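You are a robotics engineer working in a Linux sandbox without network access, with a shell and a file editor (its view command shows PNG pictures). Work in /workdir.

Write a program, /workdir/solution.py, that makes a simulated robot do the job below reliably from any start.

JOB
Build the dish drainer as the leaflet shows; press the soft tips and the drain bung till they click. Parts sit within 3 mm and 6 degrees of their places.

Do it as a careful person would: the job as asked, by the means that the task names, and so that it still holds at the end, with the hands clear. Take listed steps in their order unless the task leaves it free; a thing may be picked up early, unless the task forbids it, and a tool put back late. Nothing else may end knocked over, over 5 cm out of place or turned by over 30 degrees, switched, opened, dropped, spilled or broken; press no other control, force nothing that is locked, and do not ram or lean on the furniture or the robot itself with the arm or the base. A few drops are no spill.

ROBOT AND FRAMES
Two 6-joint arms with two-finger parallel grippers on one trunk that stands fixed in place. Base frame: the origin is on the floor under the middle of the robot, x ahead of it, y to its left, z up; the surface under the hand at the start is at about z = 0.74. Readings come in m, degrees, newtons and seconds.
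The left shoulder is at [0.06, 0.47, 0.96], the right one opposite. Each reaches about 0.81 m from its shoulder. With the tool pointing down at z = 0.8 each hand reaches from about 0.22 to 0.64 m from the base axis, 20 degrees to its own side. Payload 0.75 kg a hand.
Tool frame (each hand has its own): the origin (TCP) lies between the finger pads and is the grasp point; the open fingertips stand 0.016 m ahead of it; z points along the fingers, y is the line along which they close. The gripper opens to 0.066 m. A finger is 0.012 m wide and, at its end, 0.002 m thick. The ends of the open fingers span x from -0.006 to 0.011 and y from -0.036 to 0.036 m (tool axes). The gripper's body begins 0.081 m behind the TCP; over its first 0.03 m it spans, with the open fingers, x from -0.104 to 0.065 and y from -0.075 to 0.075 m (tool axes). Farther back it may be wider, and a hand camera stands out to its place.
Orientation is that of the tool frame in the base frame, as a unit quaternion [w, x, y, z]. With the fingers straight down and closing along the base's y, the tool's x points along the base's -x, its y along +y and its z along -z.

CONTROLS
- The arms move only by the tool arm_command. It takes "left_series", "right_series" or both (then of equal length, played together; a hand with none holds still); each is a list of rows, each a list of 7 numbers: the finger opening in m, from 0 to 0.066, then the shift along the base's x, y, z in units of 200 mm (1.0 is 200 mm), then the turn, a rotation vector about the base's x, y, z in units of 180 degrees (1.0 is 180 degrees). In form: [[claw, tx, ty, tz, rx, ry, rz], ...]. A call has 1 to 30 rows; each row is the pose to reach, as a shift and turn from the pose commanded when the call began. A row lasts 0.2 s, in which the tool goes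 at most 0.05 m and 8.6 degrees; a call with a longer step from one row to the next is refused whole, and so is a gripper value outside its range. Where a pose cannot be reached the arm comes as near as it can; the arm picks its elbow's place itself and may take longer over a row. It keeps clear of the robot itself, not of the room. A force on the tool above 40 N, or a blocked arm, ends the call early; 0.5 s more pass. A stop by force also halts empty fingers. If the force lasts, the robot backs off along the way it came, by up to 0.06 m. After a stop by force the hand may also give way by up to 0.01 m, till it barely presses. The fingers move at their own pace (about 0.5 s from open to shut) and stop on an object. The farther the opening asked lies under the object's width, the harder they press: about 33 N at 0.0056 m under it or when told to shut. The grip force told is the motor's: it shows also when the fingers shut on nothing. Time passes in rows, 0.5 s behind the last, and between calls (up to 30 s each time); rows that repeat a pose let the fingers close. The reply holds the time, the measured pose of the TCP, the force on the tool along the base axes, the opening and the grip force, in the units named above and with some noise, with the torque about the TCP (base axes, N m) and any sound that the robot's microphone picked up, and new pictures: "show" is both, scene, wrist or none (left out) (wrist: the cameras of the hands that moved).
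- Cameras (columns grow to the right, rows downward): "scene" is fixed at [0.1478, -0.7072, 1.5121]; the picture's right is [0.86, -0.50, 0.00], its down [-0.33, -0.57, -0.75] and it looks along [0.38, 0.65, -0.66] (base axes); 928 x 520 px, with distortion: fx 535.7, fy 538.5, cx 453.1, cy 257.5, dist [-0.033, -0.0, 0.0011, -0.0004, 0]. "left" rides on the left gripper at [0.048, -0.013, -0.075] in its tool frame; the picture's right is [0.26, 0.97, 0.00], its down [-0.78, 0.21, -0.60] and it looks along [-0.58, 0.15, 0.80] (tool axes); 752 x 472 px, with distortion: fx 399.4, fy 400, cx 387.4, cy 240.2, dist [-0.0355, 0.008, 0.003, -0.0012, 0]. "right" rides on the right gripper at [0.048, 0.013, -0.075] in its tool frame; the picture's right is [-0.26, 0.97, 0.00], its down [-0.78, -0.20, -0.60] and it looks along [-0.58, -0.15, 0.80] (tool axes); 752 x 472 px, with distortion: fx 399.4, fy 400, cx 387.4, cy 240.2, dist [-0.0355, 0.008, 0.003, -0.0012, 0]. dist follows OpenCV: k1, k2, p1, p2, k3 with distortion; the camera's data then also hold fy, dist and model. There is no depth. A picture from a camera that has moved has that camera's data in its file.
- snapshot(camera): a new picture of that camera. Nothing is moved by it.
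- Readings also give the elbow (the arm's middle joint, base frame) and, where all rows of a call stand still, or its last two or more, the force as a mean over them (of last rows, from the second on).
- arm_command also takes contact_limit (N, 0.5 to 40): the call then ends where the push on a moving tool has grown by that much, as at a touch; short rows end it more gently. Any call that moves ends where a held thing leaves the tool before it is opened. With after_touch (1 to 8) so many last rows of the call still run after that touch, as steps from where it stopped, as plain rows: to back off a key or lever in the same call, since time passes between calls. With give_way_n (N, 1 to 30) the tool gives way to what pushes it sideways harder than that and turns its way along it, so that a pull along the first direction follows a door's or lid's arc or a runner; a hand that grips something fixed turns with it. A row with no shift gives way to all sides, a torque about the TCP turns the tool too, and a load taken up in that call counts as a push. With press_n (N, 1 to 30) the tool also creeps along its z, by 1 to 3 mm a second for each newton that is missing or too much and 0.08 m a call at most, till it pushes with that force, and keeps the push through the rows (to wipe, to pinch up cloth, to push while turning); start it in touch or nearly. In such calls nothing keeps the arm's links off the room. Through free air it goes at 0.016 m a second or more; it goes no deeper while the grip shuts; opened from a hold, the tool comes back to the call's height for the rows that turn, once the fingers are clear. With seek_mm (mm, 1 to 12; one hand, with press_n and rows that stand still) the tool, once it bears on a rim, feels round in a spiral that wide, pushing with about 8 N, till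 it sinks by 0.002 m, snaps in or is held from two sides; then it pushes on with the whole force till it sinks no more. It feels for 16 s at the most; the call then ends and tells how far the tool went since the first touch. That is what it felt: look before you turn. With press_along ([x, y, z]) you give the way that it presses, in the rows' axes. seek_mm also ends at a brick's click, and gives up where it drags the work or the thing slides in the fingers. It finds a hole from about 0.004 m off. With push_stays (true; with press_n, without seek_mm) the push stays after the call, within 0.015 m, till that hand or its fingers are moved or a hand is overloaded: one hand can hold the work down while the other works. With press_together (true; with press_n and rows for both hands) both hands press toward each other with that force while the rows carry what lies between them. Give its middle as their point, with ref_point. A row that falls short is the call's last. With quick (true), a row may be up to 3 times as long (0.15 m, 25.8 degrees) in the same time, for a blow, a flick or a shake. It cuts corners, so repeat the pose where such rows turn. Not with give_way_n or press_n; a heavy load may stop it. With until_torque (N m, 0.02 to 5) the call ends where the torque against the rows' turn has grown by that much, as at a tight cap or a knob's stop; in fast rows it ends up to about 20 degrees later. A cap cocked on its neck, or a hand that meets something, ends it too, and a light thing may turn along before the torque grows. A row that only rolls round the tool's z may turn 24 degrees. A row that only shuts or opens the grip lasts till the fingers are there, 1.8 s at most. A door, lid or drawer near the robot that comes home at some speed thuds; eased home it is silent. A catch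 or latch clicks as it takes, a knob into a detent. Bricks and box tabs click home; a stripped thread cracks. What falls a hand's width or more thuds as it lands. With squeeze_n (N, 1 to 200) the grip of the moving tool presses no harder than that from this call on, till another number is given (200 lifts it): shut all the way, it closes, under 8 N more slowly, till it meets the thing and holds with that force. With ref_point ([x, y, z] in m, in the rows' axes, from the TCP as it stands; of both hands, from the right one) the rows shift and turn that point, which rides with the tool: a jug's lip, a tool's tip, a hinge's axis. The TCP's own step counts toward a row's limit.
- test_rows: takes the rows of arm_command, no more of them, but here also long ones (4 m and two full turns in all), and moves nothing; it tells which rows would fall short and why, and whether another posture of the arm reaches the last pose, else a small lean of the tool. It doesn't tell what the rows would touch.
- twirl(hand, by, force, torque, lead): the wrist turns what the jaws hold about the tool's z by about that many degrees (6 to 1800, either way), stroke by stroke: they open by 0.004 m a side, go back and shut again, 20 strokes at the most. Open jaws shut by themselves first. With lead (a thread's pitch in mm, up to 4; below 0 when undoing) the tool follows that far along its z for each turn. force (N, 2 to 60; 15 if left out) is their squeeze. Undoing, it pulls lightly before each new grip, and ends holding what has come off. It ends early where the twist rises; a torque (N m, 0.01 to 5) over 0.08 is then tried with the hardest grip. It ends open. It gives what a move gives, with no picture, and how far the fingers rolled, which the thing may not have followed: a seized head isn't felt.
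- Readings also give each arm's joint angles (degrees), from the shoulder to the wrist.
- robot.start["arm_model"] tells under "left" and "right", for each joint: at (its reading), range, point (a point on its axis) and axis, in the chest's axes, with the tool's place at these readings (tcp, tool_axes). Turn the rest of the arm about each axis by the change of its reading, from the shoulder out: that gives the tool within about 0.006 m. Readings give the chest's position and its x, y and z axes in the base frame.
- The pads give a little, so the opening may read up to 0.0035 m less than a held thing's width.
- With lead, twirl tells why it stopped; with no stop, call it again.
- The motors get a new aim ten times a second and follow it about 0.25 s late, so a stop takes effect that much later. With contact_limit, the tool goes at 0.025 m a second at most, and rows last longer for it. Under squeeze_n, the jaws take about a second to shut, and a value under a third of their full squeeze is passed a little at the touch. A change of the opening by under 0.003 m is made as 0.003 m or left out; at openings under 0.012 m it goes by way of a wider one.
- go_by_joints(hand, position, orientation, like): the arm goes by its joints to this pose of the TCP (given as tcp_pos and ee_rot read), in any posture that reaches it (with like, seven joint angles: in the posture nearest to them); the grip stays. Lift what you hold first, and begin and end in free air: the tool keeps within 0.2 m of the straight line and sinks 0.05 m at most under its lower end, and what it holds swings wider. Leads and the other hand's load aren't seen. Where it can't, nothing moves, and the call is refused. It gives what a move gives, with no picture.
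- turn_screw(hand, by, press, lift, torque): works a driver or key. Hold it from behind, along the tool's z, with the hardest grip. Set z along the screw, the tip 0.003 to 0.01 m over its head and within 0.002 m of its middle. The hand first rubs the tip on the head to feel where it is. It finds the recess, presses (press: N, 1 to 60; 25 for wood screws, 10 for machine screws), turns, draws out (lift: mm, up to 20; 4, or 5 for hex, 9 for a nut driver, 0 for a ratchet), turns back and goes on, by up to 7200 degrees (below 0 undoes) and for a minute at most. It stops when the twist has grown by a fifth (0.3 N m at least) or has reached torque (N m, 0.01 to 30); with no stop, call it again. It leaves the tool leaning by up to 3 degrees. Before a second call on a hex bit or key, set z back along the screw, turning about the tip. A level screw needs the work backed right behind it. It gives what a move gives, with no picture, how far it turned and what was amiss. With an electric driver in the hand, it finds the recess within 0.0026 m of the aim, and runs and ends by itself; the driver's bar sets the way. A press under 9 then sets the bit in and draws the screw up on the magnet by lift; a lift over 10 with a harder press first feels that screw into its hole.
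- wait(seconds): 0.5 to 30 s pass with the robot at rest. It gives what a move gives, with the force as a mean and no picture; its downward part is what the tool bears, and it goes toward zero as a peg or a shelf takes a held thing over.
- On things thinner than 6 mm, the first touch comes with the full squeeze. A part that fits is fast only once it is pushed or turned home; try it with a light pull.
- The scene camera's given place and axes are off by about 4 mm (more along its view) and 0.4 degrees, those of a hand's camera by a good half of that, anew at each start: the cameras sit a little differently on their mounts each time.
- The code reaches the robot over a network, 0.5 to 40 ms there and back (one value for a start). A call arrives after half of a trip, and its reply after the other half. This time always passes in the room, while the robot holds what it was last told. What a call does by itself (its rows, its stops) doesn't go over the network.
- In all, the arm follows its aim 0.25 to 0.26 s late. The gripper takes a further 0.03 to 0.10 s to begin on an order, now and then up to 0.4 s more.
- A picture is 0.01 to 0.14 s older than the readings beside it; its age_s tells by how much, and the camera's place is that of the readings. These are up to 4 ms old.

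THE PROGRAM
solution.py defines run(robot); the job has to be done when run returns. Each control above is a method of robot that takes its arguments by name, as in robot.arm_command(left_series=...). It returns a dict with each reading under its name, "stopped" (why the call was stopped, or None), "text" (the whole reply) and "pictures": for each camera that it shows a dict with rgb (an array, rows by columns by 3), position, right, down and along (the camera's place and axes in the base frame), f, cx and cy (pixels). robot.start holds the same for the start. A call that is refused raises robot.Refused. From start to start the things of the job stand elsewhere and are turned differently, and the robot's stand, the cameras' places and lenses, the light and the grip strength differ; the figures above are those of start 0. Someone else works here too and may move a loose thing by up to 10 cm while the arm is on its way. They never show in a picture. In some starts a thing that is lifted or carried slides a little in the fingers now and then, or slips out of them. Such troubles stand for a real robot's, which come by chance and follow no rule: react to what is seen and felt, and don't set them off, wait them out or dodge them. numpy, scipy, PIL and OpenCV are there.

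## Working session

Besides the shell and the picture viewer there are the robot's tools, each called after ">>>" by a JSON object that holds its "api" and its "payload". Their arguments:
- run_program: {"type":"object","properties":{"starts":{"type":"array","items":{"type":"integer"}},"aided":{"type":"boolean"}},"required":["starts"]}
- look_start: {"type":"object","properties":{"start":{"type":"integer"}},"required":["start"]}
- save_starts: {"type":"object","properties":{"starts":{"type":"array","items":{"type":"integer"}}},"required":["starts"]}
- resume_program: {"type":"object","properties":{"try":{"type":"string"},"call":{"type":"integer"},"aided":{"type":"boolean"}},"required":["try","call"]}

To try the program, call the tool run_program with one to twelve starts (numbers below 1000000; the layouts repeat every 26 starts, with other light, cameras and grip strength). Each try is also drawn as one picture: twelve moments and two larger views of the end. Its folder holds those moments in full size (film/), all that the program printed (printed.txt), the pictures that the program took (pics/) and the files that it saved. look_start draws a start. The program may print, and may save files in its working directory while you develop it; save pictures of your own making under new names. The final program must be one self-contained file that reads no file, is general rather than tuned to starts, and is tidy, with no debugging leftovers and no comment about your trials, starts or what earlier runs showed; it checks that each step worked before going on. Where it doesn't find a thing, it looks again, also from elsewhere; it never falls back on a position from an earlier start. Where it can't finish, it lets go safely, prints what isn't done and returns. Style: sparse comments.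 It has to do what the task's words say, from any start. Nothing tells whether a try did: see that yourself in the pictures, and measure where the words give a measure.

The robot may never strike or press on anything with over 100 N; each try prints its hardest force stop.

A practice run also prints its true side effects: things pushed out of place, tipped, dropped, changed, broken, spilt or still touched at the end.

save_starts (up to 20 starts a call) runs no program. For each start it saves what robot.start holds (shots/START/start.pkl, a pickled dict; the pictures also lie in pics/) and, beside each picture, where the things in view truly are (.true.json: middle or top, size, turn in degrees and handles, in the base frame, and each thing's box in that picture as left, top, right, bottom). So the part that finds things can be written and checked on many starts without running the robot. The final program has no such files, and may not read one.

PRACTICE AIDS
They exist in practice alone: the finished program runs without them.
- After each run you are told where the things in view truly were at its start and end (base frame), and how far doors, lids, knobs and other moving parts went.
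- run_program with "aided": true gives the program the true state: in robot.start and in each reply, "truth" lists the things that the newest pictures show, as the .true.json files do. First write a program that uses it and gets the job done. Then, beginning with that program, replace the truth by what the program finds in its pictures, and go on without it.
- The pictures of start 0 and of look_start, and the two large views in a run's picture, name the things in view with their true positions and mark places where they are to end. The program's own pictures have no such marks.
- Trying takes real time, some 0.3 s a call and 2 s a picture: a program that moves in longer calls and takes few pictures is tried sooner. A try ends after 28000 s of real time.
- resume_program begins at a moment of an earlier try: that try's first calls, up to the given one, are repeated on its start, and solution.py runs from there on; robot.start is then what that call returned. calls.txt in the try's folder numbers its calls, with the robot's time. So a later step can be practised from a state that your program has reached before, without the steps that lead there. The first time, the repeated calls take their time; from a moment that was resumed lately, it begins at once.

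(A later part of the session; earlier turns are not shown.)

```bash
cd /workdir && cat src/g_plan.py src/h_look.py
```

```text
# ---------------------------------------------------------------- choosing grasps

LEAD, LIFT, CHANGE = .045, .042, 2.
NOBODY = np.zeros((0, 8, 3))


class Seat:
    """Where a part goes, how deep it goes in and how hard it may be pushed. With a base, the place rides on that part."""

    def __init__(self, name, place, depth, force, clicks=False, base=None):
        self.name, self.place, self.depth, self.force, self.clicks, self.base = name, place, depth, force, clicks, base

    @property
    def T(self):
        return self.base.T @ pose(self.place) if self.base else pose(self.place)


def strain(Q):
    return 4 * DEG / (leeway(Q) + 2 * DEG) + .06 * (np.abs(Q[..., 3]) + np.abs(Q[..., 5]))


class Plan:
    """Ways to get a part into a seat, by setting it down or passing it on where one grasp will not do."""

    def __init__(self, room, part, seat, play=PLAY):
        self.room, self.part, self.seat, self.shape, self.play = room, part, seat, part.shape, play
        self.ahead = {arm: self.table(arm, seat.T[None], seat.depth + .02)[0][0] for arm in room.arms}
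        self.lays = None

    def table(self, arm, poses, lift, grasps=None, widths=None):
        """For each pose of the part and each grasp: the cost of handling it there, and the best spin."""
        shape = self.shape
        extra = shape.costs if grasps is None else np.zeros(1)
        grasps, widths = (shape.grasps, shape.widths) if grasps is None else (grasps, widths)
        H = poses[:, None, None] @ (shape.spins[None] @ grasps[:, None])
        cost = np.full(H.shape[:3], np.inf)
        tips = H[..., 2, 3] + .015 * H[..., 2, 2] - (widths[:, None] + self.play) / 2 * np.abs(H[..., 2, 1])
        at = np.nonzero((H[..., 2, 2] < .3) & (tips > ground(H[..., :3, 3]) - .002))
        Q = arm.solve(np.stack([H[at], backed(H[at], LEAD), raised(H[at], lift)]))
        good = (leeway(Q) > .5 * DEG).all(0) & (np.abs(Q[1:] - Q[0]) < .7).all((0, 2))
        for width in np.unique(widths):
            own = good & (widths[at[1]] == width)
            if own.any():
                clear = self.room.clearance(arm, Q[:, own].reshape(-1, 6), min(width + self.play, WIDE), [self.part], False, NOBODY).reshape(3, -1)
                clear = np.minimum(clear[0], clear[1:].min(0) - .001)
                here = tuple(a[own] for a in at)
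                cost[here] = np.where(clear > self.play / 10, .003 / (np.maximum(clear, 0) + .001) + strain(Q[:, own]).max(0) + extra[here[1]], np.inf)
        return cost.min(2), cost.argmin(2)

    def free_spots(self):
        x, y = grid(np.arange(-.25, -.13, .015), np.arange(-.4, .4, .02))
        B = np.vstack([self.room.fixed, self.room.things(self.part)])
        room = np.minimum(cKDTree(B[:, :2]).query(np.c_[x, y])[0], BOARD_LOW[0] - x + .015) - self.shape.size
        middle = np.mean([arm.base[1, 3] for arm in self.room.arms])
        best = {np.argmin(np.abs(y - middle - side) + np.abs(x + .19) + 6 * np.maximum(.06 - room, 0)) for side in (0, -.17, .17)}
        return [np.array([x[i], y[i], 0]) for i in best if room[i] > .02]

    def widen(self):
        """Allows for one more change of grasp."""
        shape, arms = self.shape, self.room.arms
        if shape.lays:
            if self.lays is None:
                turned = np.concatenate([shape.yaws(rest, 20 * DEG) for rest in shape.rests[:shape.lays]])
                self.lays = shape.set_down(np.concatenate([pose(spot) @ turned for spot in self.free_spots()] + [np.zeros((0, 4, 4))]))
                self.at_lays = {arm: self.table(arm, self.lays, LIFT)[0] for arm in arms}
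            self.from_lays = np.min([(self.at_lays[arm] + self.ahead[arm]).min(1) for arm in arms], 0) + CHANGE + .3 * (self.lays[:, 2, 2] < .9)
            further = {arm: (self.at_lays[arm] + self.from_lays[:, None]).min(0, initial=np.inf) for arm in arms}
        else:
            P = shape.grasps[:, :3, 3] + shape.grasps[:, :3, 2] * .008
            apart = norm(P[:, None] - P[None], axis=2)
            crowding = np.where(apart > .029, .03 / np.maximum(apart, .01), np.inf)
            further = {arm: (crowding + self.ahead[self.room.other(arm)]).min(1) + CHANGE for arm in arms}
        self.before, self.ahead = self.ahead, {arm: np.minimum(self.ahead[arm], further[arm]) for arm in arms}

    def pick(self):
        """The arm, grasp and width with which to take the part, or None."""
        shape, arms = self.shape, self.room.arms
        tables = [self.table(arm, self.part.T[None], LIFT) for arm in arms]
        here, spins = np.array([t[0][0] for t in tables]), np.array([t[1][0] for t in tables])
        direct = total = here + [self.ahead[arm] for arm in arms]
        for changes in range(2 if shape.lays else 1):
            if total.min() > 4.5 + 3.5 * changes:
                self.widen()
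                total = here + [self.ahead[arm] for arm in arms]
        checked = total == direct if not shape.lays else total > -1
        for _ in range(14):
            a, k = np.unravel_index(total.argmin(), total.shape)
            if checked[a, k]:
                break
            total[a, k] = min(direct[a, k], here[a, k] + self.passing(arms[a], inverse(shape.grasps[k]), shape.widths[k])[0] - .5)
            checked[a, k] = True
        total = np.where(checked, total, direct)
        a, k = np.unravel_index(total.argmin(), total.shape)
        self.cost = total[a, k]
        return (arms[a], shape.spins[spins[a, k]] @ shape.grasps[k], shape.widths[k]) if total[a, k] < np.inf else None

    def onward(self, arm):
        """What to do with the part in this hand: ('seat', pose), ('lay', pose), ('pass', how) or None."""
        held = inverse(arm.grip)[None], np.array([arm.grip_width])
        cost, spin = self.table(arm, self.seat.T[None], self.seat.depth + .02, *held)
        best = cost[0, 0], ('seat', self.seat.T @ self.shape.spins[spin[0, 0]])
        for changes in range(2 if self.shape.lays else 1):
            if best[0] < 3.5 + 3.5 * changes:
                break
            self.widen()
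            if self.shape.lays:
                cost, spin = self.table(arm, self.lays, LIFT, *held)
                i = (cost[:, 0] + self.from_lays).argmin()
                other = cost[i, 0] + self.from_lays[i], ('lay', self.lays[i] @ self.shape.spins[spin[i, 0]])
            else:
                other = self.passing(arm, arm.grip, arm.grip_width)
            best = min(best, other, key=lambda option: option[0])
        self.cost = best[0]
        return best[1] if best[0] < np.inf else None

    def passing(self, giver, grip, width):
        """Cost of a handover, with the giver's joint angles and the taker's grasp and width."""
        room, shape, taker = self.room, self.shape, self.room.other(giver)
        k, s = grid(np.nonzero((self.before[taker] < np.inf) & (shape.widths == shape.widths[0]))[0], np.arange(0, len(shape.spins), 1 + len(shape.spins) // 20))
        G = shape.spins[s] @ shape.grasps[k]
        meeting = grip @ G
        (giving, given), (taking, taken) = gripper(width + self.play), gripper(shape.widths[0] + self.play)
        clear = np.minimum(gap(giving, moved(meeting, taken)).min(1), gap(taking, moved(inverse(meeting), given)).min(1))
        cost = self.before[taker][k] + CHANGE + np.where(clear > .005, .01 / np.maximum(clear, .001), np.inf)
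        middle = np.mean([arm.base[:3, 3] for arm in room.arms], 0)
        bearing, tilt, roll = grid(np.arange(-120, 121, 20) * DEG, np.arange(0, 106, 15) * DEG, np.arange(0, 360, 20) * DEG)
        places = middle + np.c_[tuple(grid((.32, .42), (-.08, 0, .08), (.03,)))]
        H = pose(places[:, None], rot_z(bearing) @ rot_y(np.pi - tilt) @ rot_z(roll)).reshape(-1, 4, 4)
        H = H[(leeway(giver.solve(np.stack([H, backed(H, LEAD)]))) > 4 * DEG).all(0)]
        own, options = giver.solve(H), []
        for i in np.argsort(cost)[:min(16, (cost < np.inf).sum())]:
            Q = taker.solve(np.stack([H @ meeting[i], backed(H @ meeting[i], LEAD + .01)]))
            total = np.where((leeway(Q) > 4 * DEG).all(0), cost[i] + np.abs(strain(Q)).max(0) + strain(own), np.inf)
            options += [(total[j], i, own[j], Q[:, j]) for j in np.argsort(total)[:3] if total[j] < np.inf]
        for total, i, q, Q in sorted(options, key=lambda option: option[0])[:20]:
            if room.clearance(giver, q[None], width + self.play, other=NOBODY)[0] > .02 and \
                    room.clearance(taker, Q, shape.widths[0] + self.play, [self.part], other=giver.solids(q, width), berth=0).min() > .005:
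                return total, ('pass', (q, G[i], shape.widths[0]))
        return np.inf, None


# ---------------------------------------------------------------- looking

def tinted(pic, shape, P):
    """Whether the picture shows the part's colour at these points."""
    kind, least = shape.tint
    layer = pic.layer(kind)
    return pic.sample(layer, pic.project(P)[None])[0] > np.median(layer[::8, ::8]) + least


def hints(pics, shape, count):
    """Places where the pictures show the part's colour and nothing known, the likeliest first."""
    cell = min(shape.core / 2, .005)
    xs, ys = np.arange(-.335, .3, cell), np.arange(-.6, .6, cell)
    P = np.c_[tuple(grid(xs, ys, [0]))]
    P[:, 2] = ground(P) + 1.6 * shape.core
    votes, looks = np.zeros(len(P)), np.full(len(P), .4)
    for pic in pics:
        bare = np.nonzero(pic.open_at(pic.project(P), np.where(pic.local(P)[:, 2] > .05, 8, 0)))[0]
        for piece in np.array_split(bare, len(bare) // 30000 + 1) if len(bare) else []:
            votes[piece] += tinted(pic, shape, P[piece])
        looks[bare] += 1
    score = cv2.GaussianBlur((votes / looks).reshape(len(xs), -1), (0, 0), .6 * shape.core / cell).ravel()
    out = []
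    while len(out) < count and score.max() > .2:
        out.append(P[score.argmax()])
        score[norm(P - out[-1], axis=1) < shape.size + shape.core] = 0
    return out


def nearest_pictures(pics, place, count):
    return sorted((pic for pic in pics if pic.shows(place + np.outer([0, .01], EZ), 8).any()), key=lambda pic: norm(pic.eye - place))[:count]


def examine(pics, shape, place, radius):
    """Fits of the part as it may rest near this place, the best first."""
    step = max(.002, radius / 8)
    turning = np.clip(2.2 * step / shape.size, 10 * DEG, 30 * DEG)
    prior = spread([.01, .01, .002], np.array([7, 7, 20]) * DEG)
    fits = []
    for rest in shape.rests:
        starts = search(pics, shape, pose(place) @ shape.yaws(rest, turning), disc(radius, step), 3)
        fits += [Fit(pics, shape.edges, T, prior) for T in starts]
        if shape.core > .01 and max(fit.share for fit in fits) < .7 and rest is shape.rests[0]:
            tipped = np.concatenate([pose(place, turn(o * a * DEG)) @ shape.yaws(rest, 15 * DEG) for o in SIDES for a in (10, 20)])
            fits += [Fit(pics, shape.edges, T, spread(.01, 7 * DEG)) for T in search(pics, shape, tipped, disc(radius, step), 5)]
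        if shape.core > .01 and max(fit.share for fit in fits) > .7:
            break
    return sorted(fits, key=lambda fit: fit.missed - fit.support)


def refit(pics, shape, T, prior, shifts, turns=(np.zeros(3),), pivot=None):
    """Fits a part that should be at T; where that fits badly, these shifts and turns are searched as well."""
    fit = Fit(pics, shape.edges, T, prior)
    if fit.share < .72:
        pivot = moved(T, shape.middle) if pivot is None else pivot
        poses = [pose(pivot, turn(v)) @ pose(-pivot) @ T for v in turns]
        for start in search(pics, shape, poses, shifts, 3, False):
            other = Fit(pics, shape.edges, start, prior)
            if other.support - other.missed > fit.support - fit.missed + .15 * (fit.support + fit.missed):
                fit = other
    return fit


class Scout:
    """Moves the arms about, takes pictures and keeps track of where things are."""

    def __init__(self, robot):
        self.robot, self.pictures = robot, []
        self.arms = [Arm(robot, 'left'), Arm(robot, 'right')]
        scene = Picture(robot.start['pictures']['scene'])
        self.kit = find_kit(scene)
        if self.kit is None:
            self.settle_in(pose((.5, 0, TABLE)))
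            scene = Picture(robot.snapshot(camera='scene')['pictures']['scene'])
            self.kit = find_kit(scene)
        if self.kit is None:
            raise Trouble('the tray is not to be seen')
        self.settle_in(self.kit)

    def settle_in(self, kit):
        self.room = Room(self.arms, kit)
        for arm in self.arms:
            arm.place(kit)
            arm.fit_fingers(Picture(self.robot.start['pictures'][arm.name]))
        for arm in self.arms:
            self.travel(arm, arm.park)

    def travel(self, arm, q, berth=.012, **options):
        room, other = self.room, self.room.other(arm)
        if not arm.synced:
            arm.sync()
        opening = arm.width if arm.held else arm.opening
        if not other.held and q is not arm.park and room.clearance(arm, q[None], opening)[0] < \
                min(.014, room.clearance(arm, q[None], opening, other=NOBODY)[0]):
            self.travel(other, other.park)
        path, pace = room.path(arm, q, opening, berth=berth), 1.
        if path is None and not other.held and q is not arm.park and norm(other.q - other.park) > .2:
            self.travel(other, other.park)
            path = room.path(arm, q, opening, berth=berth)
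        if path is None:
            path, pace = room.path(arm, q, opening, .005, berth=0), .5
        if path is None:
            raise Trouble(f'the {arm.name} arm finds no free way')
        note('  travel', arm.name, len(path), pace, q / DEG)  #D
        return arm.follow(path, pace, **options)

    def keep(self, pic):
        self.room.things()
        pic.hands = {arm: arm.hand() for arm in self.arms}
        for old in self.pictures[:-2]:
            old.layers.clear()
        self.pictures = self.pictures[-13:] + [pic]
        record(self, pic)  #D
        return pic

    def overview(self):
        """A picture of the fixed camera, placed by the tray."""
        pic = Picture(self.robot.snapshot(camera='scene')['pictures']['scene']).seen_from(self.kit)
        pic.cover(np.concatenate([arm.solids() for arm in self.arms]))
        pic.hide(self.room.things())
        pic.T = fit_camera(pic, kit_edges(pic.eye), spread(.004, .3 * DEG), (6, 4, 3, 2)).T
        return self.keep(pic)

    def look(self, arm, q=None):
        """Takes a picture with this arm's camera, at the joint angles q if given, and learns from it where the camera is."""
        reply = arm.send([arm.aim], show='wrist') if q is None else self.travel(arm, q, show='wrist')
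        other = self.room.other(arm)
        other.read(reply)
        pic = Picture(reply['pictures'][arm.name])
        if len(arm.sightings) < 5 and arm.width > .06:
            arm.fit_fingers(pic)
        pic.T, J = arm.camera(arm.q)
        pic.cover(np.concatenate([arm.solids()[:4], other.solids(), [self.room.leaflet]]))
        pic.hide(self.room.things())
        cov = 2 * J @ arm.cov @ J.T + np.linalg.inv(spread(.0004, .07 * DEG))
        E, prior = kit_edges(pic.eye), np.linalg.inv(cov)
        doubt = pic.f[0] * np.sqrt(np.trace(cov[3:, 3:]) / 3 + np.trace(cov[:3, :3]) / 3 / .25 ** 2)
        starts = [None]
        if doubt > 2.5:
            rolls = np.arange(-4, 5) * 1.5 * DEG if doubt > 10 else [0.]
            starts += [pic.T @ pose(R=turn([d[1] / 430, -d[0] / 430, 0]) @ rot_z(-roll))
                       for d, roll in search_picture(pic, E[pic.shows(E[:, :3])], int(min(66, 3.5 * doubt + 6)), rolls, 3)]
        fit = max((fit_camera(pic, E, prior, (7, 5, 3, 2) if doubt > 2.5 else (5, 3, 2), T) for T in starts), key=lambda fit: fit.support)
        note('  look', arm.name, 'doubt %.1f share %.2f support %.0f' % (doubt, fit.share, fit.support), offset(fit.T, pic.T) * UNITS)  #D
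        if fit.share > .45 and fit.support > (20 if doubt < 5 else 60):
            arm.sightings.append((arm.q, fit.T, fit.info))
            arm.calibrate()
            pic.T = arm.camera(arm.q)[0]
        return self.keep(pic)

    def viewpoint(self, arm, P, distance, pitch, unlike=(), without=(), other=None):
        """Joint angles from which the camera sees the points P well, from about this far and this steeply, and
        not along the directions in unlike."""
        room, middle = self.room, P.mean(0)
        other = room.other(arm).solids() if other is None else other
        bearing, steep, far = grid(np.arange(0, 360, 15) * DEG, np.array([15, 27, 40, 55, 70, 85]) * DEG, (1, 1.25, 1.6, 2.1))
        rays = np.c_[np.cos(steep) * np.cos(bearing), np.cos(steep) * np.sin(bearing), -np.sin(steep)]
        eyes = middle - rays * (distance * far)[:, None]
        R = axes(rays, np.cross(EZ, rays))[:, None] @ rot_z(np.arange(0, 360, 20) * DEG) @ rot_x(-.2)
        Q = arm.solve(pose(eyes[:, None], R) @ inverse(arm.mount))
        cost = np.where(leeway(Q) > 3 * DEG, np.abs(strain(Q)) + .15 * norm(Q - arm.q, axis=2), np.inf)
        own = 1.5 * np.log(far) + np.abs(steep - pitch * DEG) + sum(2 * (rays @ unit(way)) ** 4 for way in unlike)
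        usable = np.nonzero(cost.min(1) < np.inf)[0]
        B, screens = np.vstack([room.fixed, room.things(*without)]), np.concatenate([other, [room.leaflet]])
        for point in P:
            D, sight = B[:, :3] - point, eyes[usable] - point
            near = norm(D, axis=1) > B[:, 3] + .001
            along = unit(sight) @ D[near].T
            behind = ((along > 0) & (along * along > (D[near] ** 2).sum(1) - B[near, 3] ** 2)).any(1)
            own[usable] += 4 / len(P) * (behind | (struck(screens, point, sight, .001) < 1))
        cost += own[:, None]
        order = np.argsort(cost, None)[:min(900, (cost < np.inf).sum())]
        for piece in np.array_split(Q.reshape(-1, 6)[order], 15):
            clear = room.clearance(arm, piece, arm.opening, other=other) > .016 if len(piece) else []
            if any(clear):
                return piece[np.argmax(clear)]
        return None

    def calibrate(self, arm):
        """Views of the tray from several sides show the arm's errors."""
        views = (((0, 0), .36, -45, 0, 0), ((0, .03), .3, -10, 20, 40), ((0, 0), .28, -80, 25, -50), ((0, -.03), .31, -50, 45, 70),
                 ((0, 0), .27, -45, 30, 0), ((-.03, .1), .33, -20, 10, -30), ((-.03, 0), .4, -60, 10, 20))
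        for (x, y), distance, bearing, tilt, roll in views:
            R = rot_z(bearing * arm.side * DEG) @ rot_y(np.pi - tilt * DEG) @ rot_z(roll * arm.side * DEG)
            sight = arm.mount[:3, 3] + arm.mount[:3, :3] @ unit([0, -.15, 1]) * distance
            q = arm.solve(pose((x, y * arm.side, FLOOR) - R @ sight, R))
            if len(arm.sightings) < 4 and leeway(q) > 0 and self.room.clearance(arm, q[None], WIDE, other=NOBODY)[0] > .01:
                self.look(arm, q)
        if len(arm.sightings) < 3:
            raise Trouble(f'the {arm.name} camera cannot make out the tray')

    def sweep(self, arm, places, pitch=75, unlike=()):
        """Pictures from high up of these places."""
        pics = []
        for x, y in places:
            q = self.viewpoint(arm, np.array([[x, y, .02]]), .34, pitch, unlike, other=NOBODY)
            if q is not None:
                pics.append(self.look(arm, q))
        return pics

    def screen(self, pics, *without):
        B = np.vstack([self.room.fixed, self.room.things(*without)])
        for pic in pics:
            pic.hide(B)
        return pics

    def spot(self, part, pics, near=None):
        """Looks for a part in these pictures: by its colour, or else round about a place."""
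        shape = part.shape
        self.screen(pics, part)
        places = hints(pics, shape, 5) if shape.tint else [near + d for d in disc(.1, .05)] if near is not None else []
        found = []
        for place in places:
            seen = nearest_pictures(pics, place, 3)
            fits = examine(seen, shape, place, max(.7 * shape.size, .008)) if seen else []
            fit = fits[0] if fits else None
            note('  spot', shape.name, place * 1e3, len(seen), fit and (moved(fit.T, shape.middle) * 1e3, fit.T[:3, 2], '%.2f %.0f' % (fit.share, fit.support)))  #D
            if fit and fit.share > .4 and fit.support > 300 * shape.size * (.4 if len(seen) < 2 else 1):
                found.append(fit)
                if fit.share > .6:
                    break
        if found:
            fit = max(found, key=lambda fit: fit.share)
            part.T, part.info, part.sure = fit.T, softened(np.linalg.inv(fit.cov), spread(.002, 5 * DEG)), False
        return bool(found)

    def watcher(self, place):
        """The free arm that is nearest to a place."""
        return min((arm for arm in self.arms if not arm.held), key=lambda arm: norm(arm.base[:2, 3] - place[:2]))

    def inspect(self, part):
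        """Close views from different sides, till it is clear how the part lies."""
        shape, arm, pics = part.shape, self.watcher(part.middle), []
        for _ in range(4):
            P = moved(part.T, shape.solid[::len(shape.solid) // 6 + 1, :3])
            q = self.viewpoint(arm, P, .14 + 1.3 * shape.size, 55, [pic.eye - part.middle for pic in pics], [part], NOBODY)
            if q is None:
                break
            pics.append(self.look(arm, q))
            if len(pics) < 2:
                continue
            fits = examine(self.screen(pics, part), shape, part.middle, .008 + .1 * shape.size)
            fits.insert(0, Fit(pics, shape.edges, part.T, spread(.01, 10 * DEG)))
            fit = max(fits, key=lambda fit: fit.support - fit.missed)
            rival = max([f.share for f in fits if angle(f.T[:3, 2], fit.T[:3, 2]) > .6], default=0)
            ribs = shape.ribs(pics, fit.T) if shape.name == 'teal cup' else 1
            note('  inspect', shape.name, moved(fit.T, shape.middle) * 1e3, fit.T[:3, 2], 'share %.2f rival %.2f' % (fit.share, rival), ribs)  #D
            if fit.share < .45:
                break
            part.T, part.info = fit.T @ pose(R=rot_z(np.pi / 2 * (ribs < 0))), softened(np.linalg.inv(fit.cov), spread(.0006, .7 * DEG))
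            part.sure = True
            if fit.share > rival + .1 and abs(ribs) > .3:
                break
        return part.sure

    def confirm(self, part, pics, doubt=spread(.0007, 1 * DEG)):
        """Refines a part's pose by these pictures; False if they show that it is not there."""
        prior = softened(part.info, doubt)
        fit = refit(self.screen(pics, part), part.shape, part.T, prior, disc(.008, .0015))
        note('  confirm', part.shape.name, 'share %.2f support %.0f' % (fit.share, fit.support), offset(fit.T, part.T) * UNITS)  #D
        if fit.share > .45:
            part.T, part.info = fit.T, softened(fit.info + prior, spread(.0003, .3 * DEG))
        return fit.share > .45 or fit.missed < 6

    def measure(self, arm, pics):
        """Refines the pose of the part in this hand; False if the pictures show that it is not there."""
        part = arm.held
        own = [pic.seen_from(pic.hands[arm]) for pic in self.screen(pics, part)]
        fit = refit(own, part.shape, arm.grip, arm.grip_info, disc(.014, .002)[:, [0, 2, 1]], np.outer(np.arange(-40, 41, 5) * DEG, EY), EZ * .008)
        note('  measure', part.shape.name, 'share %.2f support %.0f' % (fit.share, fit.support), offset(fit.T, arm.grip) * UNITS, np.sqrt(np.diag(fit.cov)) * UNITS)  #D
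        if fit.share > .45:
            arm.grip, arm.grip_info = fit.T, softened(fit.info + arm.grip_info, spread(.0005, .4 * DEG))
            self.room.things()
        return fit.share > .45 or fit.missed < 6
```

```bash
cd /workdir && cat src/i_hands.py src/j_job.py src/x_dev.py src/y_run.py dev.py tplan.py
```

```text
# ---------------------------------------------------------------- taking and putting

class Builder(Scout):
    """Takes parts, passes them on and puts them into their seats."""

    def take(self, arm, part, grasp, width, play=PLAY):
        """Takes a part from where it rests, or from the other hand."""
        giver = self.room.other(arm) if self.room.other(arm).held is part else None
        opening = min(width + play, WIDE)
        arm.opening = min(arm.opening, opening)
        self.travel(arm, arm.solve(backed(part.T @ grasp, LEAD)), .002 if giver else .012)
        if arm.opening < opening:
            arm.open(opening)
        pic, before = self.look(arm), part.T
        if not (self.measure(giver, [pic]) if giver else self.confirm(part, [pic])):
            part.sure = False
            raise Trouble(f'the {part.shape.name} is not where it was')
        H = part.T @ grasp
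        arm.slide(backed(H, .018), .45)
        arm.settle(backed(H, .018), within=.0012)
        arm.slide(H, .2)
        arm.settle(H, within=.0008)
        arm.open(0)
        arm.open(0)
        note(' grasp', part.shape.name, arm.name, 'width %.1f' % (arm.width * 1e3), offset(arm.hand(), H) * UNITS)  #D
        if not max(width * .55 - .0025, .0003) < arm.width < width + .006:
            arm.open(opening)
            arm.slide(backed(H, LEAD), .4, False)
            part.sure = False
            raise Trouble(f'the fingers missed the {part.shape.name}')
        seen, nominal = inverse(arm.hand()) @ part.T, inverse(grasp)
        pinch = pose(EZ * .008)
        slip = offset(seen @ inverse(nominal) @ pinch, pinch) * [1, 0, 1, 0, 1, 0]
        arm.held, arm.grip_width, arm.grip = part, width, nudged(pinch, slip) @ inverse(pinch) @ nominal
        arm.grip_info = taken_at(spread([.002, .0006, .002], np.array([2, 5, 2]) * DEG), pinch[:3, 3] - arm.grip[:3, 3])
        part.seat, part.sure = None, False
        if giver:
            giver.held = None
            self.withdraw(giver, giver.grip_width + play)
        else:
            arm.slide(raised(arm.hand(), .006), .1, False)
            arm.slide(raised(H, LIFT), .25)
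        self.check_grip(arm)

    def check_grip(self, arm):
        if arm.width < max(arm.grip_width * .55 - .0025, .0003):
            raise Dropped(f'the {arm.held.shape.name} slipped out of the fingers')

    def withdraw(self, arm, opening):
        arm.open(opening)
        arm.open(opening)
        way = next((way for way in (LEAD, .03, .015) if leeway(arm.solve(backed(arm.hand(), way))) > -2 * DEG), 0)
        arm.slide(backed(arm.hand(), way), .35, False)

    def let_go(self, arm, play=PLAY):
        part = arm.held
        self.room.things()
        arm.ease()
        arm.held, part.info = None, spread(.0015, 3 * DEG)
        self.withdraw(arm, arm.grip_width + play)

    def observe(self, arm, unlike=(), base=None):
        """A picture of the part in this hand, taken with the other hand's camera."""
        part, watcher = arm.held, self.room.other(arm)
        self.room.things()
        low = part.shape.solid[np.argsort(part.shape.solid[:, 2])[:len(part.shape.solid) * 2 // 3 + 1], :3]
        P = moved(part.T, np.vstack([low[::len(low) // 5 + 1], part.shape.hull[np.argsort(part.shape.hull[:, 2])[:8:3]]]))
        moving = np.concatenate([arm.solids(arm.solve(H), WIDE if wide else None) for H, wide in ((raised(arm.hand(), -.03), 0), (arm.hand(), 0))
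                                 if leeway(arm.solve(H)) > -3 * DEG])
        q = self.viewpoint(watcher, P, .125 + .9 * part.shape.size, 27, unlike, [part], moving)
        return [] if q is None else [self.look(watcher, q)]

    def lay(self, arm, T, play=PLAY):
        """Sets the part down in order to take it in another way."""
        part = arm.held
        self.travel(arm, arm.solve(raised(T @ inverse(arm.grip), LIFT)))
        self.check_grip(arm)
        self.measure(arm, [self.look(arm)])
        H = T @ inverse(arm.grip)
        arm.slide(raised(H, .007), .35)
        arm.settle(raised(H, .005), within=.0015)
        arm.slide(raised(H, -.0015), .06, False)
        note(' lay', part.shape.name, arm.name, offset(arm.hand(), H) * UNITS)  #D
        self.let_go(arm, play)
        part.T, part.info, part.sure = part.shape.set_down(pose(part.T[:3, 3], T[:3, :3])), spread([.002, .002, .0005], np.array([2, 2, 5]) * DEG), True

    def height(self, arm, seat):
        return (arm.hand() @ arm.grip)[2, 3] - seat.T[2, 3]

    def insert(self, arm, seat, T, play=PLAY):
        """Puts the part into its seat, turned as in T. Returns whether it clicked."""
        part, spin = arm.held, inverse(seat.T) @ T

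        def hand_at(height):
            return raised(seat.T @ spin, height) @ inverse(arm.grip)

        self.travel(arm, arm.solve(hand_at(seat.depth + .02)))
        views = []
        for attempt in range(4):
            for _ in range(3):
                self.check_grip(arm)
                before = hand_at(0)
                pics = [self.look(arm)]
                pics += self.observe(arm, [pics[0].eye - part.middle] + views[-1:])
                if not self.measure(arm, pics):
                    raise Dropped(f'the {part.shape.name} is not to be seen in the fingers')
                if seat.base and not self.confirm(seat.base, pics):
                    raise Trouble(f'the {seat.base.shape.name} is not where it was')
                arm.slide(hand_at(seat.depth + .006))
                if np.abs(moved(hand_at(0), moved(arm.grip, part.shape.hull)) - moved(before, moved(arm.grip, part.shape.hull))).max() < .003:
                    break
            views.append(pics[-1].eye - part.middle)
            arm.settle(hand_at(seat.depth + .003), arm.grip[:3, 3], .0004)
            arm.clicks = 0
            if self.sink(arm, seat, hand_at):
                self.let_go(arm, play)
                return arm.clicks > 0
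            arm.ease()
            arm.slide(hand_at(seat.depth + .012), .15, False)
            arm.grip_info = softened(arm.grip_info, spread(.002, 3 * DEG))
        raise Trouble(f'the {part.shape.name} does not go in')

    def sink(self, arm, seat, hand_at):
        """Lowers the part into its seat and pushes it home; False if it stays on the rim."""
        def report(tag): note(' sink', tag, 'height %.1f' % (self.height(arm, seat) * 1e3), (arm.hand() @ arm.grip)[:2, 3] * 1e3 - seat.T[:2, 3] * 1e3, arm.clicks, arm.width)  #D
        height = seat.depth + .003
        while height > 0:
            height = max(height - max(.003, .6 * (seat.depth - height)), 0)
            arm.slide(hand_at(height), .05 + 2 * (seat.depth - height), False)
            report('%.1f' % (height * 1e3))  #D
            if self.height(arm, seat) > height + .0025:
                break
        for force in np.arange(4, seat.force + 1, 4):
            height = self.height(arm, seat)
            if arm.clicks if seat.clicks else height < .0008 and force > 4:
                break
            if height > seat.depth - .0015 and force > 10:
                return False
            reply = arm.push(hand_at(height - .001), force)
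            report('force %.0f %s %s' % (force, reply[arm.name + '_wrist_force'], reply['stopped']))  #D
            if reply['stopped']:
                break
        return arm.clicks > 0 or self.height(arm, seat) < seat.depth - .005

    def check(self, part, seat, pics):
        """Measures a part at its seat: how far it is from home, or None if it is not seen there."""
        home = min(seat.T @ part.shape.spins, key=lambda T: norm(T - part.T))
        prior = spread([.001, .001, .005], np.array([2.5, 2.5, 2.5]) * DEG)
        fit = refit(self.screen(pics, part), part.shape, home, prior, np.outer(np.arange(0, min(seat.depth, .03) + .003, .0015), EZ))
        note(' check', seat.name, 'share %.2f support %.0f' % (fit.share, fit.support), fit.off * UNITS, np.sqrt(np.diag(fit.cov)) * UNITS)  #D
        if fit.share < .45:
            return None
        part.T, part.info = fit.T, softened(fit.info + prior, spread(.0004, .4 * DEG))
        return fit.off


# ---------------------------------------------------------------- the job

class Job(Builder):
    def __init__(self, robot):
        super().__init__(robot)
        peg, hoop, tip = Peg(), Hoop(), Tip()
        self.bung, self.tips = Part(Bung()), [Part(tip) for _ in range(4)]
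        self.teal, self.white = Part(Cup(True)), Part(Cup(False))
        self.pegs = [Part(peg, pose((x, y, BOARD))) for x, y, _ in PEG_HOLDERS]
        self.hoops = [Part(hoop, pose(pair.mean(0) * [1, 1, 0] + EZ * BOARD)) for pair in HOOP_HOLDERS.reshape(-1, 2, 3)[::-1]]
        self.divider = Part(Divider(), pose(DIVIDER_HOLDER * [1, 1, 0] + EZ * BOARD))
        self.racked = self.pegs + self.hoops + [self.divider]
        self.loose = [self.teal, self.white] + self.tips + [self.bung]
        self.room.parts = self.racked + self.loose
        for part in self.racked:
            part.info, part.sure = spread([.0007, .0007, .0003], 1 * DEG), True

    def survey(self):
        room = self.room
        scene = self.overview()
        card = find_leaflet([scene])
        if card.share > .4:
            room.leaflet = moved(card.T, Leaflet().solid)
        scene.cover(np.concatenate([arm.solids() for arm in self.arms] + [[room.leaflet]]))
        pics = [scene]
        for arm in self.arms:
            self.calibrate(arm)
            pics += self.sweep(arm, np.array([(-.16, .12), (.1, .16), (.1, .4), (-.14, .4)]) * [1, arm.side])
            self.travel(arm, arm.park)
        for part in self.loose:
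            self.spot(part, pics)
            note('found', part.shape.name, None if part.T is None else (part.middle * 1e3, part.T[:3, 2]))  #D
        room.wary = False

    def build(self, part, seat):
        room = self.room
        for _ in range(9):
            holder = next((arm for arm in self.arms if arm.held), None)
            if not holder:
                if not part.sure and not self.inspect(part):
                    raise Trouble(f'the {part.shape.name} is lost')
                plan = Plan(room, part, seat)
                choice = plan.pick()
                if choice is None:
                    raise Trouble(f'the {part.shape.name} cannot be taken')
                note('PICK', part.shape.name, choice[0].name, '%.1f' % plan.cost, choice[0].solve(part.T @ choice[1]) / DEG, inverse(choice[1])[:3, 2], choice[1][:3, 3] * 1e3)  #D
                self.take(choice[0], part, *choice[1:])
                continue
            plan = Plan(room, part, seat)
            kind, how = plan.onward(holder) or ('', None)
            note('NEXT', kind, '%.1f' % plan.cost)  #D
            if kind == 'seat':
                self.insert(holder, seat, how)
                self.check(part, seat, [self.look(room.other(holder))])
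                part.seat = seat
                return
            elif kind == 'lay':
                self.lay(holder, how)
            elif kind == 'pass':
                self.travel(holder, how[0])
                self.take(room.other(holder), part, *how[1:])
            else:
                raise Trouble(f'there is no way on with the {part.shape.name}')

    def steps(self):
        yield self.bung, Seat('bung', DRAIN - EZ * .0078, .0078, 36, True)
        for peg, k in zip(self.pegs, (1, 2, 0, 3)):
            yield peg, Seat(f'peg {k + 1}', PEG_SOCKETS[k] * [1, 1, 0] + EZ * FLOOR, .0194, 12)
        for tip, peg in zip(self.tips, self.pegs):
            yield tip, Seat('tip', EZ * .088, .012, 36, True, peg)
        for hoop, pair in zip(self.hoops, HOOP_SOCKETS.reshape(-1, 2, 3)[::-1]):
            yield hoop, Seat('hoop', pair.mean(0) * [1, 1, 0] + EZ * FLOOR, .0154, 12)
        yield self.white, Seat('white cup', CUP_SEATS['white'], .011, 12)
        yield self.teal, Seat('teal cup', CUP_SEATS['teal'], .011, 12)
        yield self.divider, Seat('divider', EZ * .003, .082, 12, base=self.teal)


import pickle, time, traceback, os
cv2.setNumThreads(1)
np.set_printoptions(precision=2, suppress=True, linewidth=220, legacy='1.25')
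LOG = open('log.txt', 'w')
DUMP = open('dump.pkl', 'wb')
CALLS = open('replies.pkl', 'wb')
class Rec:
    n, t = 0, 0.
    def __init__(self, robot):
        self.robot, self.start, self.Refused = robot, robot.start, robot.Refused
        self.save('start', {}, robot.start)
    def save(self, name, kw, r):
        r = dict(r); r['pictures'] = {k: {a: b for a, b in v.items() if a != 'rgb'} for k, v in r.get('pictures', {}).items()}
        pickle.dump((name, kw, r), CALLS); CALLS.flush()
    def __getattr__(self, name):
        def call(**kw):
            r = getattr(self.robot, name)(**kw)
            Rec.n += 1; Rec.t = r.get('time', Rec.t); Rec.last = r
            self.save(name, kw, r)
            if r['stopped'] or 'sound' in r['text'] or 'click' in r['text'] or 'thud' in r['text']: note('!!', r['stopped'], {k: v for k, v in r.items() if 'sound' in k or 'hear' in k})
            return r
        return call
def note(*words):
    print('%d %.0f|' % (Rec.n, Rec.t), *words, file=LOG, flush=True)
def record(job, pic):
    name = [k for k in Rec.last['pictures']][0]
    pickle.dump(dict(n=Rec.n, name=name, T=pic.T, data={a: b for a, b in Rec.last['pictures'][name].items() if a != 'rgb'}, hands={a.name: a.hand() for a in job.arms},
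                     solids={a.name: a.solids() for a in job.arms}, leaflet=job.room.leaflet, parts=[(p.shape.name, p.T) for p in job.room.parts],
                     held={a.name: job.room.parts.index(a.held) for a in job.arms if a.held}), DUMP); DUMP.flush()
def START(): return int(os.getcwd().split('start')[-1].split('_')[0])
def run(robot):
    job = Job(Rec(robot))
    job.survey()
    for part in job.loose:
        if part.T is not None and (part.shape.name != 'tip' or part is job.tips[0] or part.T[2, 2] < .9):
            job.inspect(part)
    note('cpu', time.process_time())
import os
os.environ['OMP_NUM_THREADS']=os.environ['OPENBLAS_NUM_THREADS']='1'
import pickle,glob,json,sys,time
def load(*fs,g=None):
    for f in fs: exec(compile(open(f).read(),f,'exec'),g if g is not None else globals())
load(*sorted(glob.glob('/workdir/src/[a-w]_*.py')))
cv2.setNumThreads(1)
np.set_printoptions(precision=2,suppress=True,linewidth=190)
def bgr(pic,gain=1.3,sc=1): return cv2.resize(cv2.convertScaleAbs(pic.rgb[:,:,::-1],alpha=gain),None,fx=sc,fy=sc,interpolation=cv2.INTER_CUBIC)
def draw(pic,E,im=None,gain=1.3,sc=1,col=None):
    if im is None: im=bgr(pic,gain,sc)
    if len(E)==0: return im
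    uv,n,w=in_picture(pic,E); f,_,g,_=match(pic,E,3)
    for a,b,k in zip(uv,f,g):
        c=col or ((0,255,0) if k>0 and norm(a-b)<1.2 else (0,0,255))
        cv2.circle(im,tuple(np.round(((a+.5)*sc-.5)*16).astype(int)),10,c,-1,cv2.LINE_AA,4)
    return im
def crop(im,pic,P,r,sc=1):
    u,v=np.round((pic.project(P)+.5)*sc).astype(int); r=int(r*sc); u=int(np.clip(u,0,im.shape[1])); v=int(np.clip(v,0,im.shape[0]))
    return np.pad(im,((r,r),(r,r),(0,0)))[v:v+2*r,u:u+2*r].copy()
def sheet(ims,cols,name='v/a.png',sc=1):
    ims=[cv2.resize(i,None,fx=sc,fy=sc,interpolation=cv2.INTER_AREA) if sc!=1 else i for i in ims]
    H=max(i.shape[0] for i in ims);W=max(i.shape[1] for i in ims)
    ims=[np.pad(i,((0,H-i.shape[0]),(0,W-i.shape[1]),(0,0))) for i in ims]
    while len(ims)%cols: ims.append(ims[0]*0)
    cv2.imwrite('/workdir/'+name,np.vstack([np.hstack(ims[i:i+cols]) for i in range(0,len(ims),cols)]))
def label(im,t,s=.5): im=np.ascontiguousarray(im); cv2.putText(im,str(t),(3,14),0,s,(0,0,255),1,cv2.LINE_AA); return im
def start(s): return pickle.load(open(f'/workdir/shots/{s}/start.pkl','rb'))
def kit_true(s): s%=26; return pose([.528+.05*(s in(14,18)),.003+.05*(s in(6,18,23)),.74])
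def pics(run):
    out=[]
    for d in pickle.load(open(f'/workdir/runs/{run}/pics.pkl','rb')):
        p=Picture(d['data']); p.T=d['T']; p.__dict__.update({k:v for k,v in d.items() if k not in('data','w')}); p.widths=d['w']; out.append(p)
    return out
def maskf(V):
    g={}; exec(open('/workdir/old/x_tour.py').read(),globals()) if 'BLADE' not in globals() else None
    for p in V:
        for s in(1,-1):
            for B in(BLADE,KNUCK): p.hide_robot(moved(p.hands[p.name],(B+[0,p.widths[p.name]/2,0])*[1,s,1]),8,0)
    return V
def overlay(V,shape,T,r=50,sc=3,gain=1.4,size=None):
    c=moved(T,shape.middle); out=[]
    for p in V:
        rr=size and shape.size*1.25*p.f[0]/p.local(c)[2]; s=size/2/rr if size else sc
        out.append(crop(draw(p,seen_edges(p,shape.edges,T),gain=gain,sc=s),p,c,rr or r,s))
    return out
def near(V,shape,T,n=4):
    c=moved(T,shape.middle); W=[p for p in V if p.shows(moved(T,shape.hull)).mean()>.85]
    return sorted(W,key=lambda p:norm(p.eye-c))[:n]
def things(s):
    out=json.load(open(glob.glob(f'/workdir/shots/{s%26}/pics/*scene*.true.json')[0]))['things']; K=inverse(kit_true(s))
    for t in out: t['c']=moved(K,t['centre'])
    return out
from dev import *
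rng=np.random.default_rng(int(os.environ.get('SEED',0)))
SH=dict(tip=Tip(),bung=Bung(),peg=Peg(),hoop=Hoop(),teal=Cup(True),white=Cup(False),div=Divider())
def world(s):
    class Rb: pass
    rb=Rb(); rb.start=start(s); A=[Arm(rb,h) for h in('left','right')]; K=kit_true(s)
    for a in A: a.place(K); a.q=a.park.copy(); a.width=WIDE
    R=Room(A,K); R.wary=False; lf=find_leaflet([Picture(rb.start['pictures']['scene']).seen_from(K)]); R.leaflet=moved(lf.T,Leaflet().solid)
    P=dict(peg=[Part(SH['peg'],pose(h*[1,1,0]+EZ*BOARD)) for h in PEG_HOLDERS],hoop=[Part(SH['hoop'],pose((-.01,y,BOARD))) for y in HOOP_HOLDERS[::-2,1]],div=[Part(SH['div'],pose((.13,.29,BOARD)))],tip=[])
    for t in things(s):
        k={'soft':'tip','teal':'teal','whit':'white'}.get(t['name'][:4])
        if k:
            sh=SH[k]; R0=rot_z(rng.uniform(0,6.28))@rot_y(t['tilt']*DEG) if t['tilt']>30 else rot_z(t['yaw']*DEG+np.pi/2*rng.integers(2))
            P.setdefault(k,[]).append(Part(sh,sh.set_down(pose(t['c'],R0)@pose(-sh.middle))))
    ex=json.load(open('extra.json')).get(str(s),{}) if os.path.exists('extra.json') else {}
    b=ex.get('bung',[.137,.086]); P['bung']=[Part(SH['bung'],SH['bung'].set_down(pose([b[0],b[1],0],rot_z(b[2] if len(b)>2 else rng.uniform(0,6.28)))@SH['bung'].rests[0]))]
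    while len(P['tip'])<4: P['tip'].append(Part(SH['tip'],pose((-.2,-.42+.03*len(P['tip']),0))))
    R.parts=sum(P.values(),[]); return R,P
def desc(arm,H): 
    q=arm.solve(H); return '%s t%.0f a%.0f q%s'%(arm.name[0],np.degrees(np.arccos(-H[2,2])),np.degrees(np.arctan2(H[1,2],H[0,2])),np.round(q/DEG).astype(int).tolist())
def go(R,arm,H,op,log):
    q=arm.solve(H); p=R.path(arm,q,op)
    if p is None: log.append('NOPATH')
    elif len(p)>1: log.append('via%d'%(len(p)-1))
    arm.q=q
def do(R,part,seat,V):
    t=time.process_time(); log=[]; out=''
    for leg in range(6):
        holder=[a for a in R.arms if a.held]; pl=Plan(R,part,seat)
        if not holder:
            r=pl.pick()
            if r is None: out+='FAILPICK'; break
            arm,G,w=r; R.other(arm).q=R.other(arm).park; H=part.T@G; log.append('pick %.1f '%pl.cost+desc(arm,H)); go(R,arm,backed(H,LEAD),min(w+PLAY,WIDE),log); out+='%s%.0f'%(arm.name[0].upper(),pl.cost)
            arm.held,arm.grip,arm.grip_width,arm.width=part,inverse(G),w,w; arm.q=arm.solve(raised(H,LIFT)); continue
        arm=holder[0]; r=pl.onward(arm)
        if r is None: out+='FAILON'; arm.held=None; break
        if r[0]=='pass':
            q,G,w=r[1]; go(R,arm,arm.hand(q),arm.width,log); R.things(); tk=R.other(arm); log.append('pass '+desc(arm,arm.hand())+' > '+desc(tk,part.T@G))
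            p=R.path(tk,tk.solve(backed(part.T@G,LEAD)),w+PLAY,berth=.003)
            if p is None: log.append('NOPATH')
            tk.q=tk.solve(part.T@G); tk.held,tk.grip,tk.grip_width,tk.width=part,inverse(G),w,w; arm.held=None; arm.q=arm.park; out+='>'; continue
        H=r[1]@inverse(arm.grip); log.append(r[0]+' %.1f '%pl.cost+desc(arm,H)); go(R,arm,raised(H,seat.depth+.02 if r[0]=='seat' else LIFT),arm.width,log)
        arm.held=None; part.T=r[1]; arm.q=arm.solve(backed(H,LEAD))
        if r[0]=='seat': break
        out+='_'
    part.T=seat.T
    if V: print(' ',seat.name,'%.1fs'%(time.process_time()-t),' | '.join(log))
    return out+'!'*log.count('NOPATH')
def job(s,V):
    R,P=world(s); t=time.process_time(); o=[do(R,P['bung'][0],Seat('bung',DRAIN-EZ*.008,.008,30),V)]
    order=[1,2,0,3]
    for p,k in zip(P['peg'],order): o.append(do(R,p,Seat('peg%d'%k,PEG_SOCKETS[k]*[1,1,0]+EZ*FLOOR,.0194,8),V))
    for p,b in zip(P['tip'],P['peg']): o.append(do(R,p,Seat('tip',EZ*.088,.012,30,True,b),V))
    for p,y in zip(P['hoop'],HOOP_SOCKETS[::-2,1]): o.append(do(R,p,Seat('hoop',(-.022,y,FLOOR),.0154,8),V))
    for k in('white','teal'): o.append(do(R,P[k][0],Seat(k,CUP_SEATS[k],.011,8),V))
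    o.append(do(R,P['div'][0],Seat('div',EZ*.003,.082,8,base=P['teal'][0]),V))
    print(s,' '.join(o),'%.0fs'%(time.process_time()-t),flush=True)
if __name__=='__main__':
    for s in sys.argv[2:]: job(int(s),int(sys.argv[1]))
```

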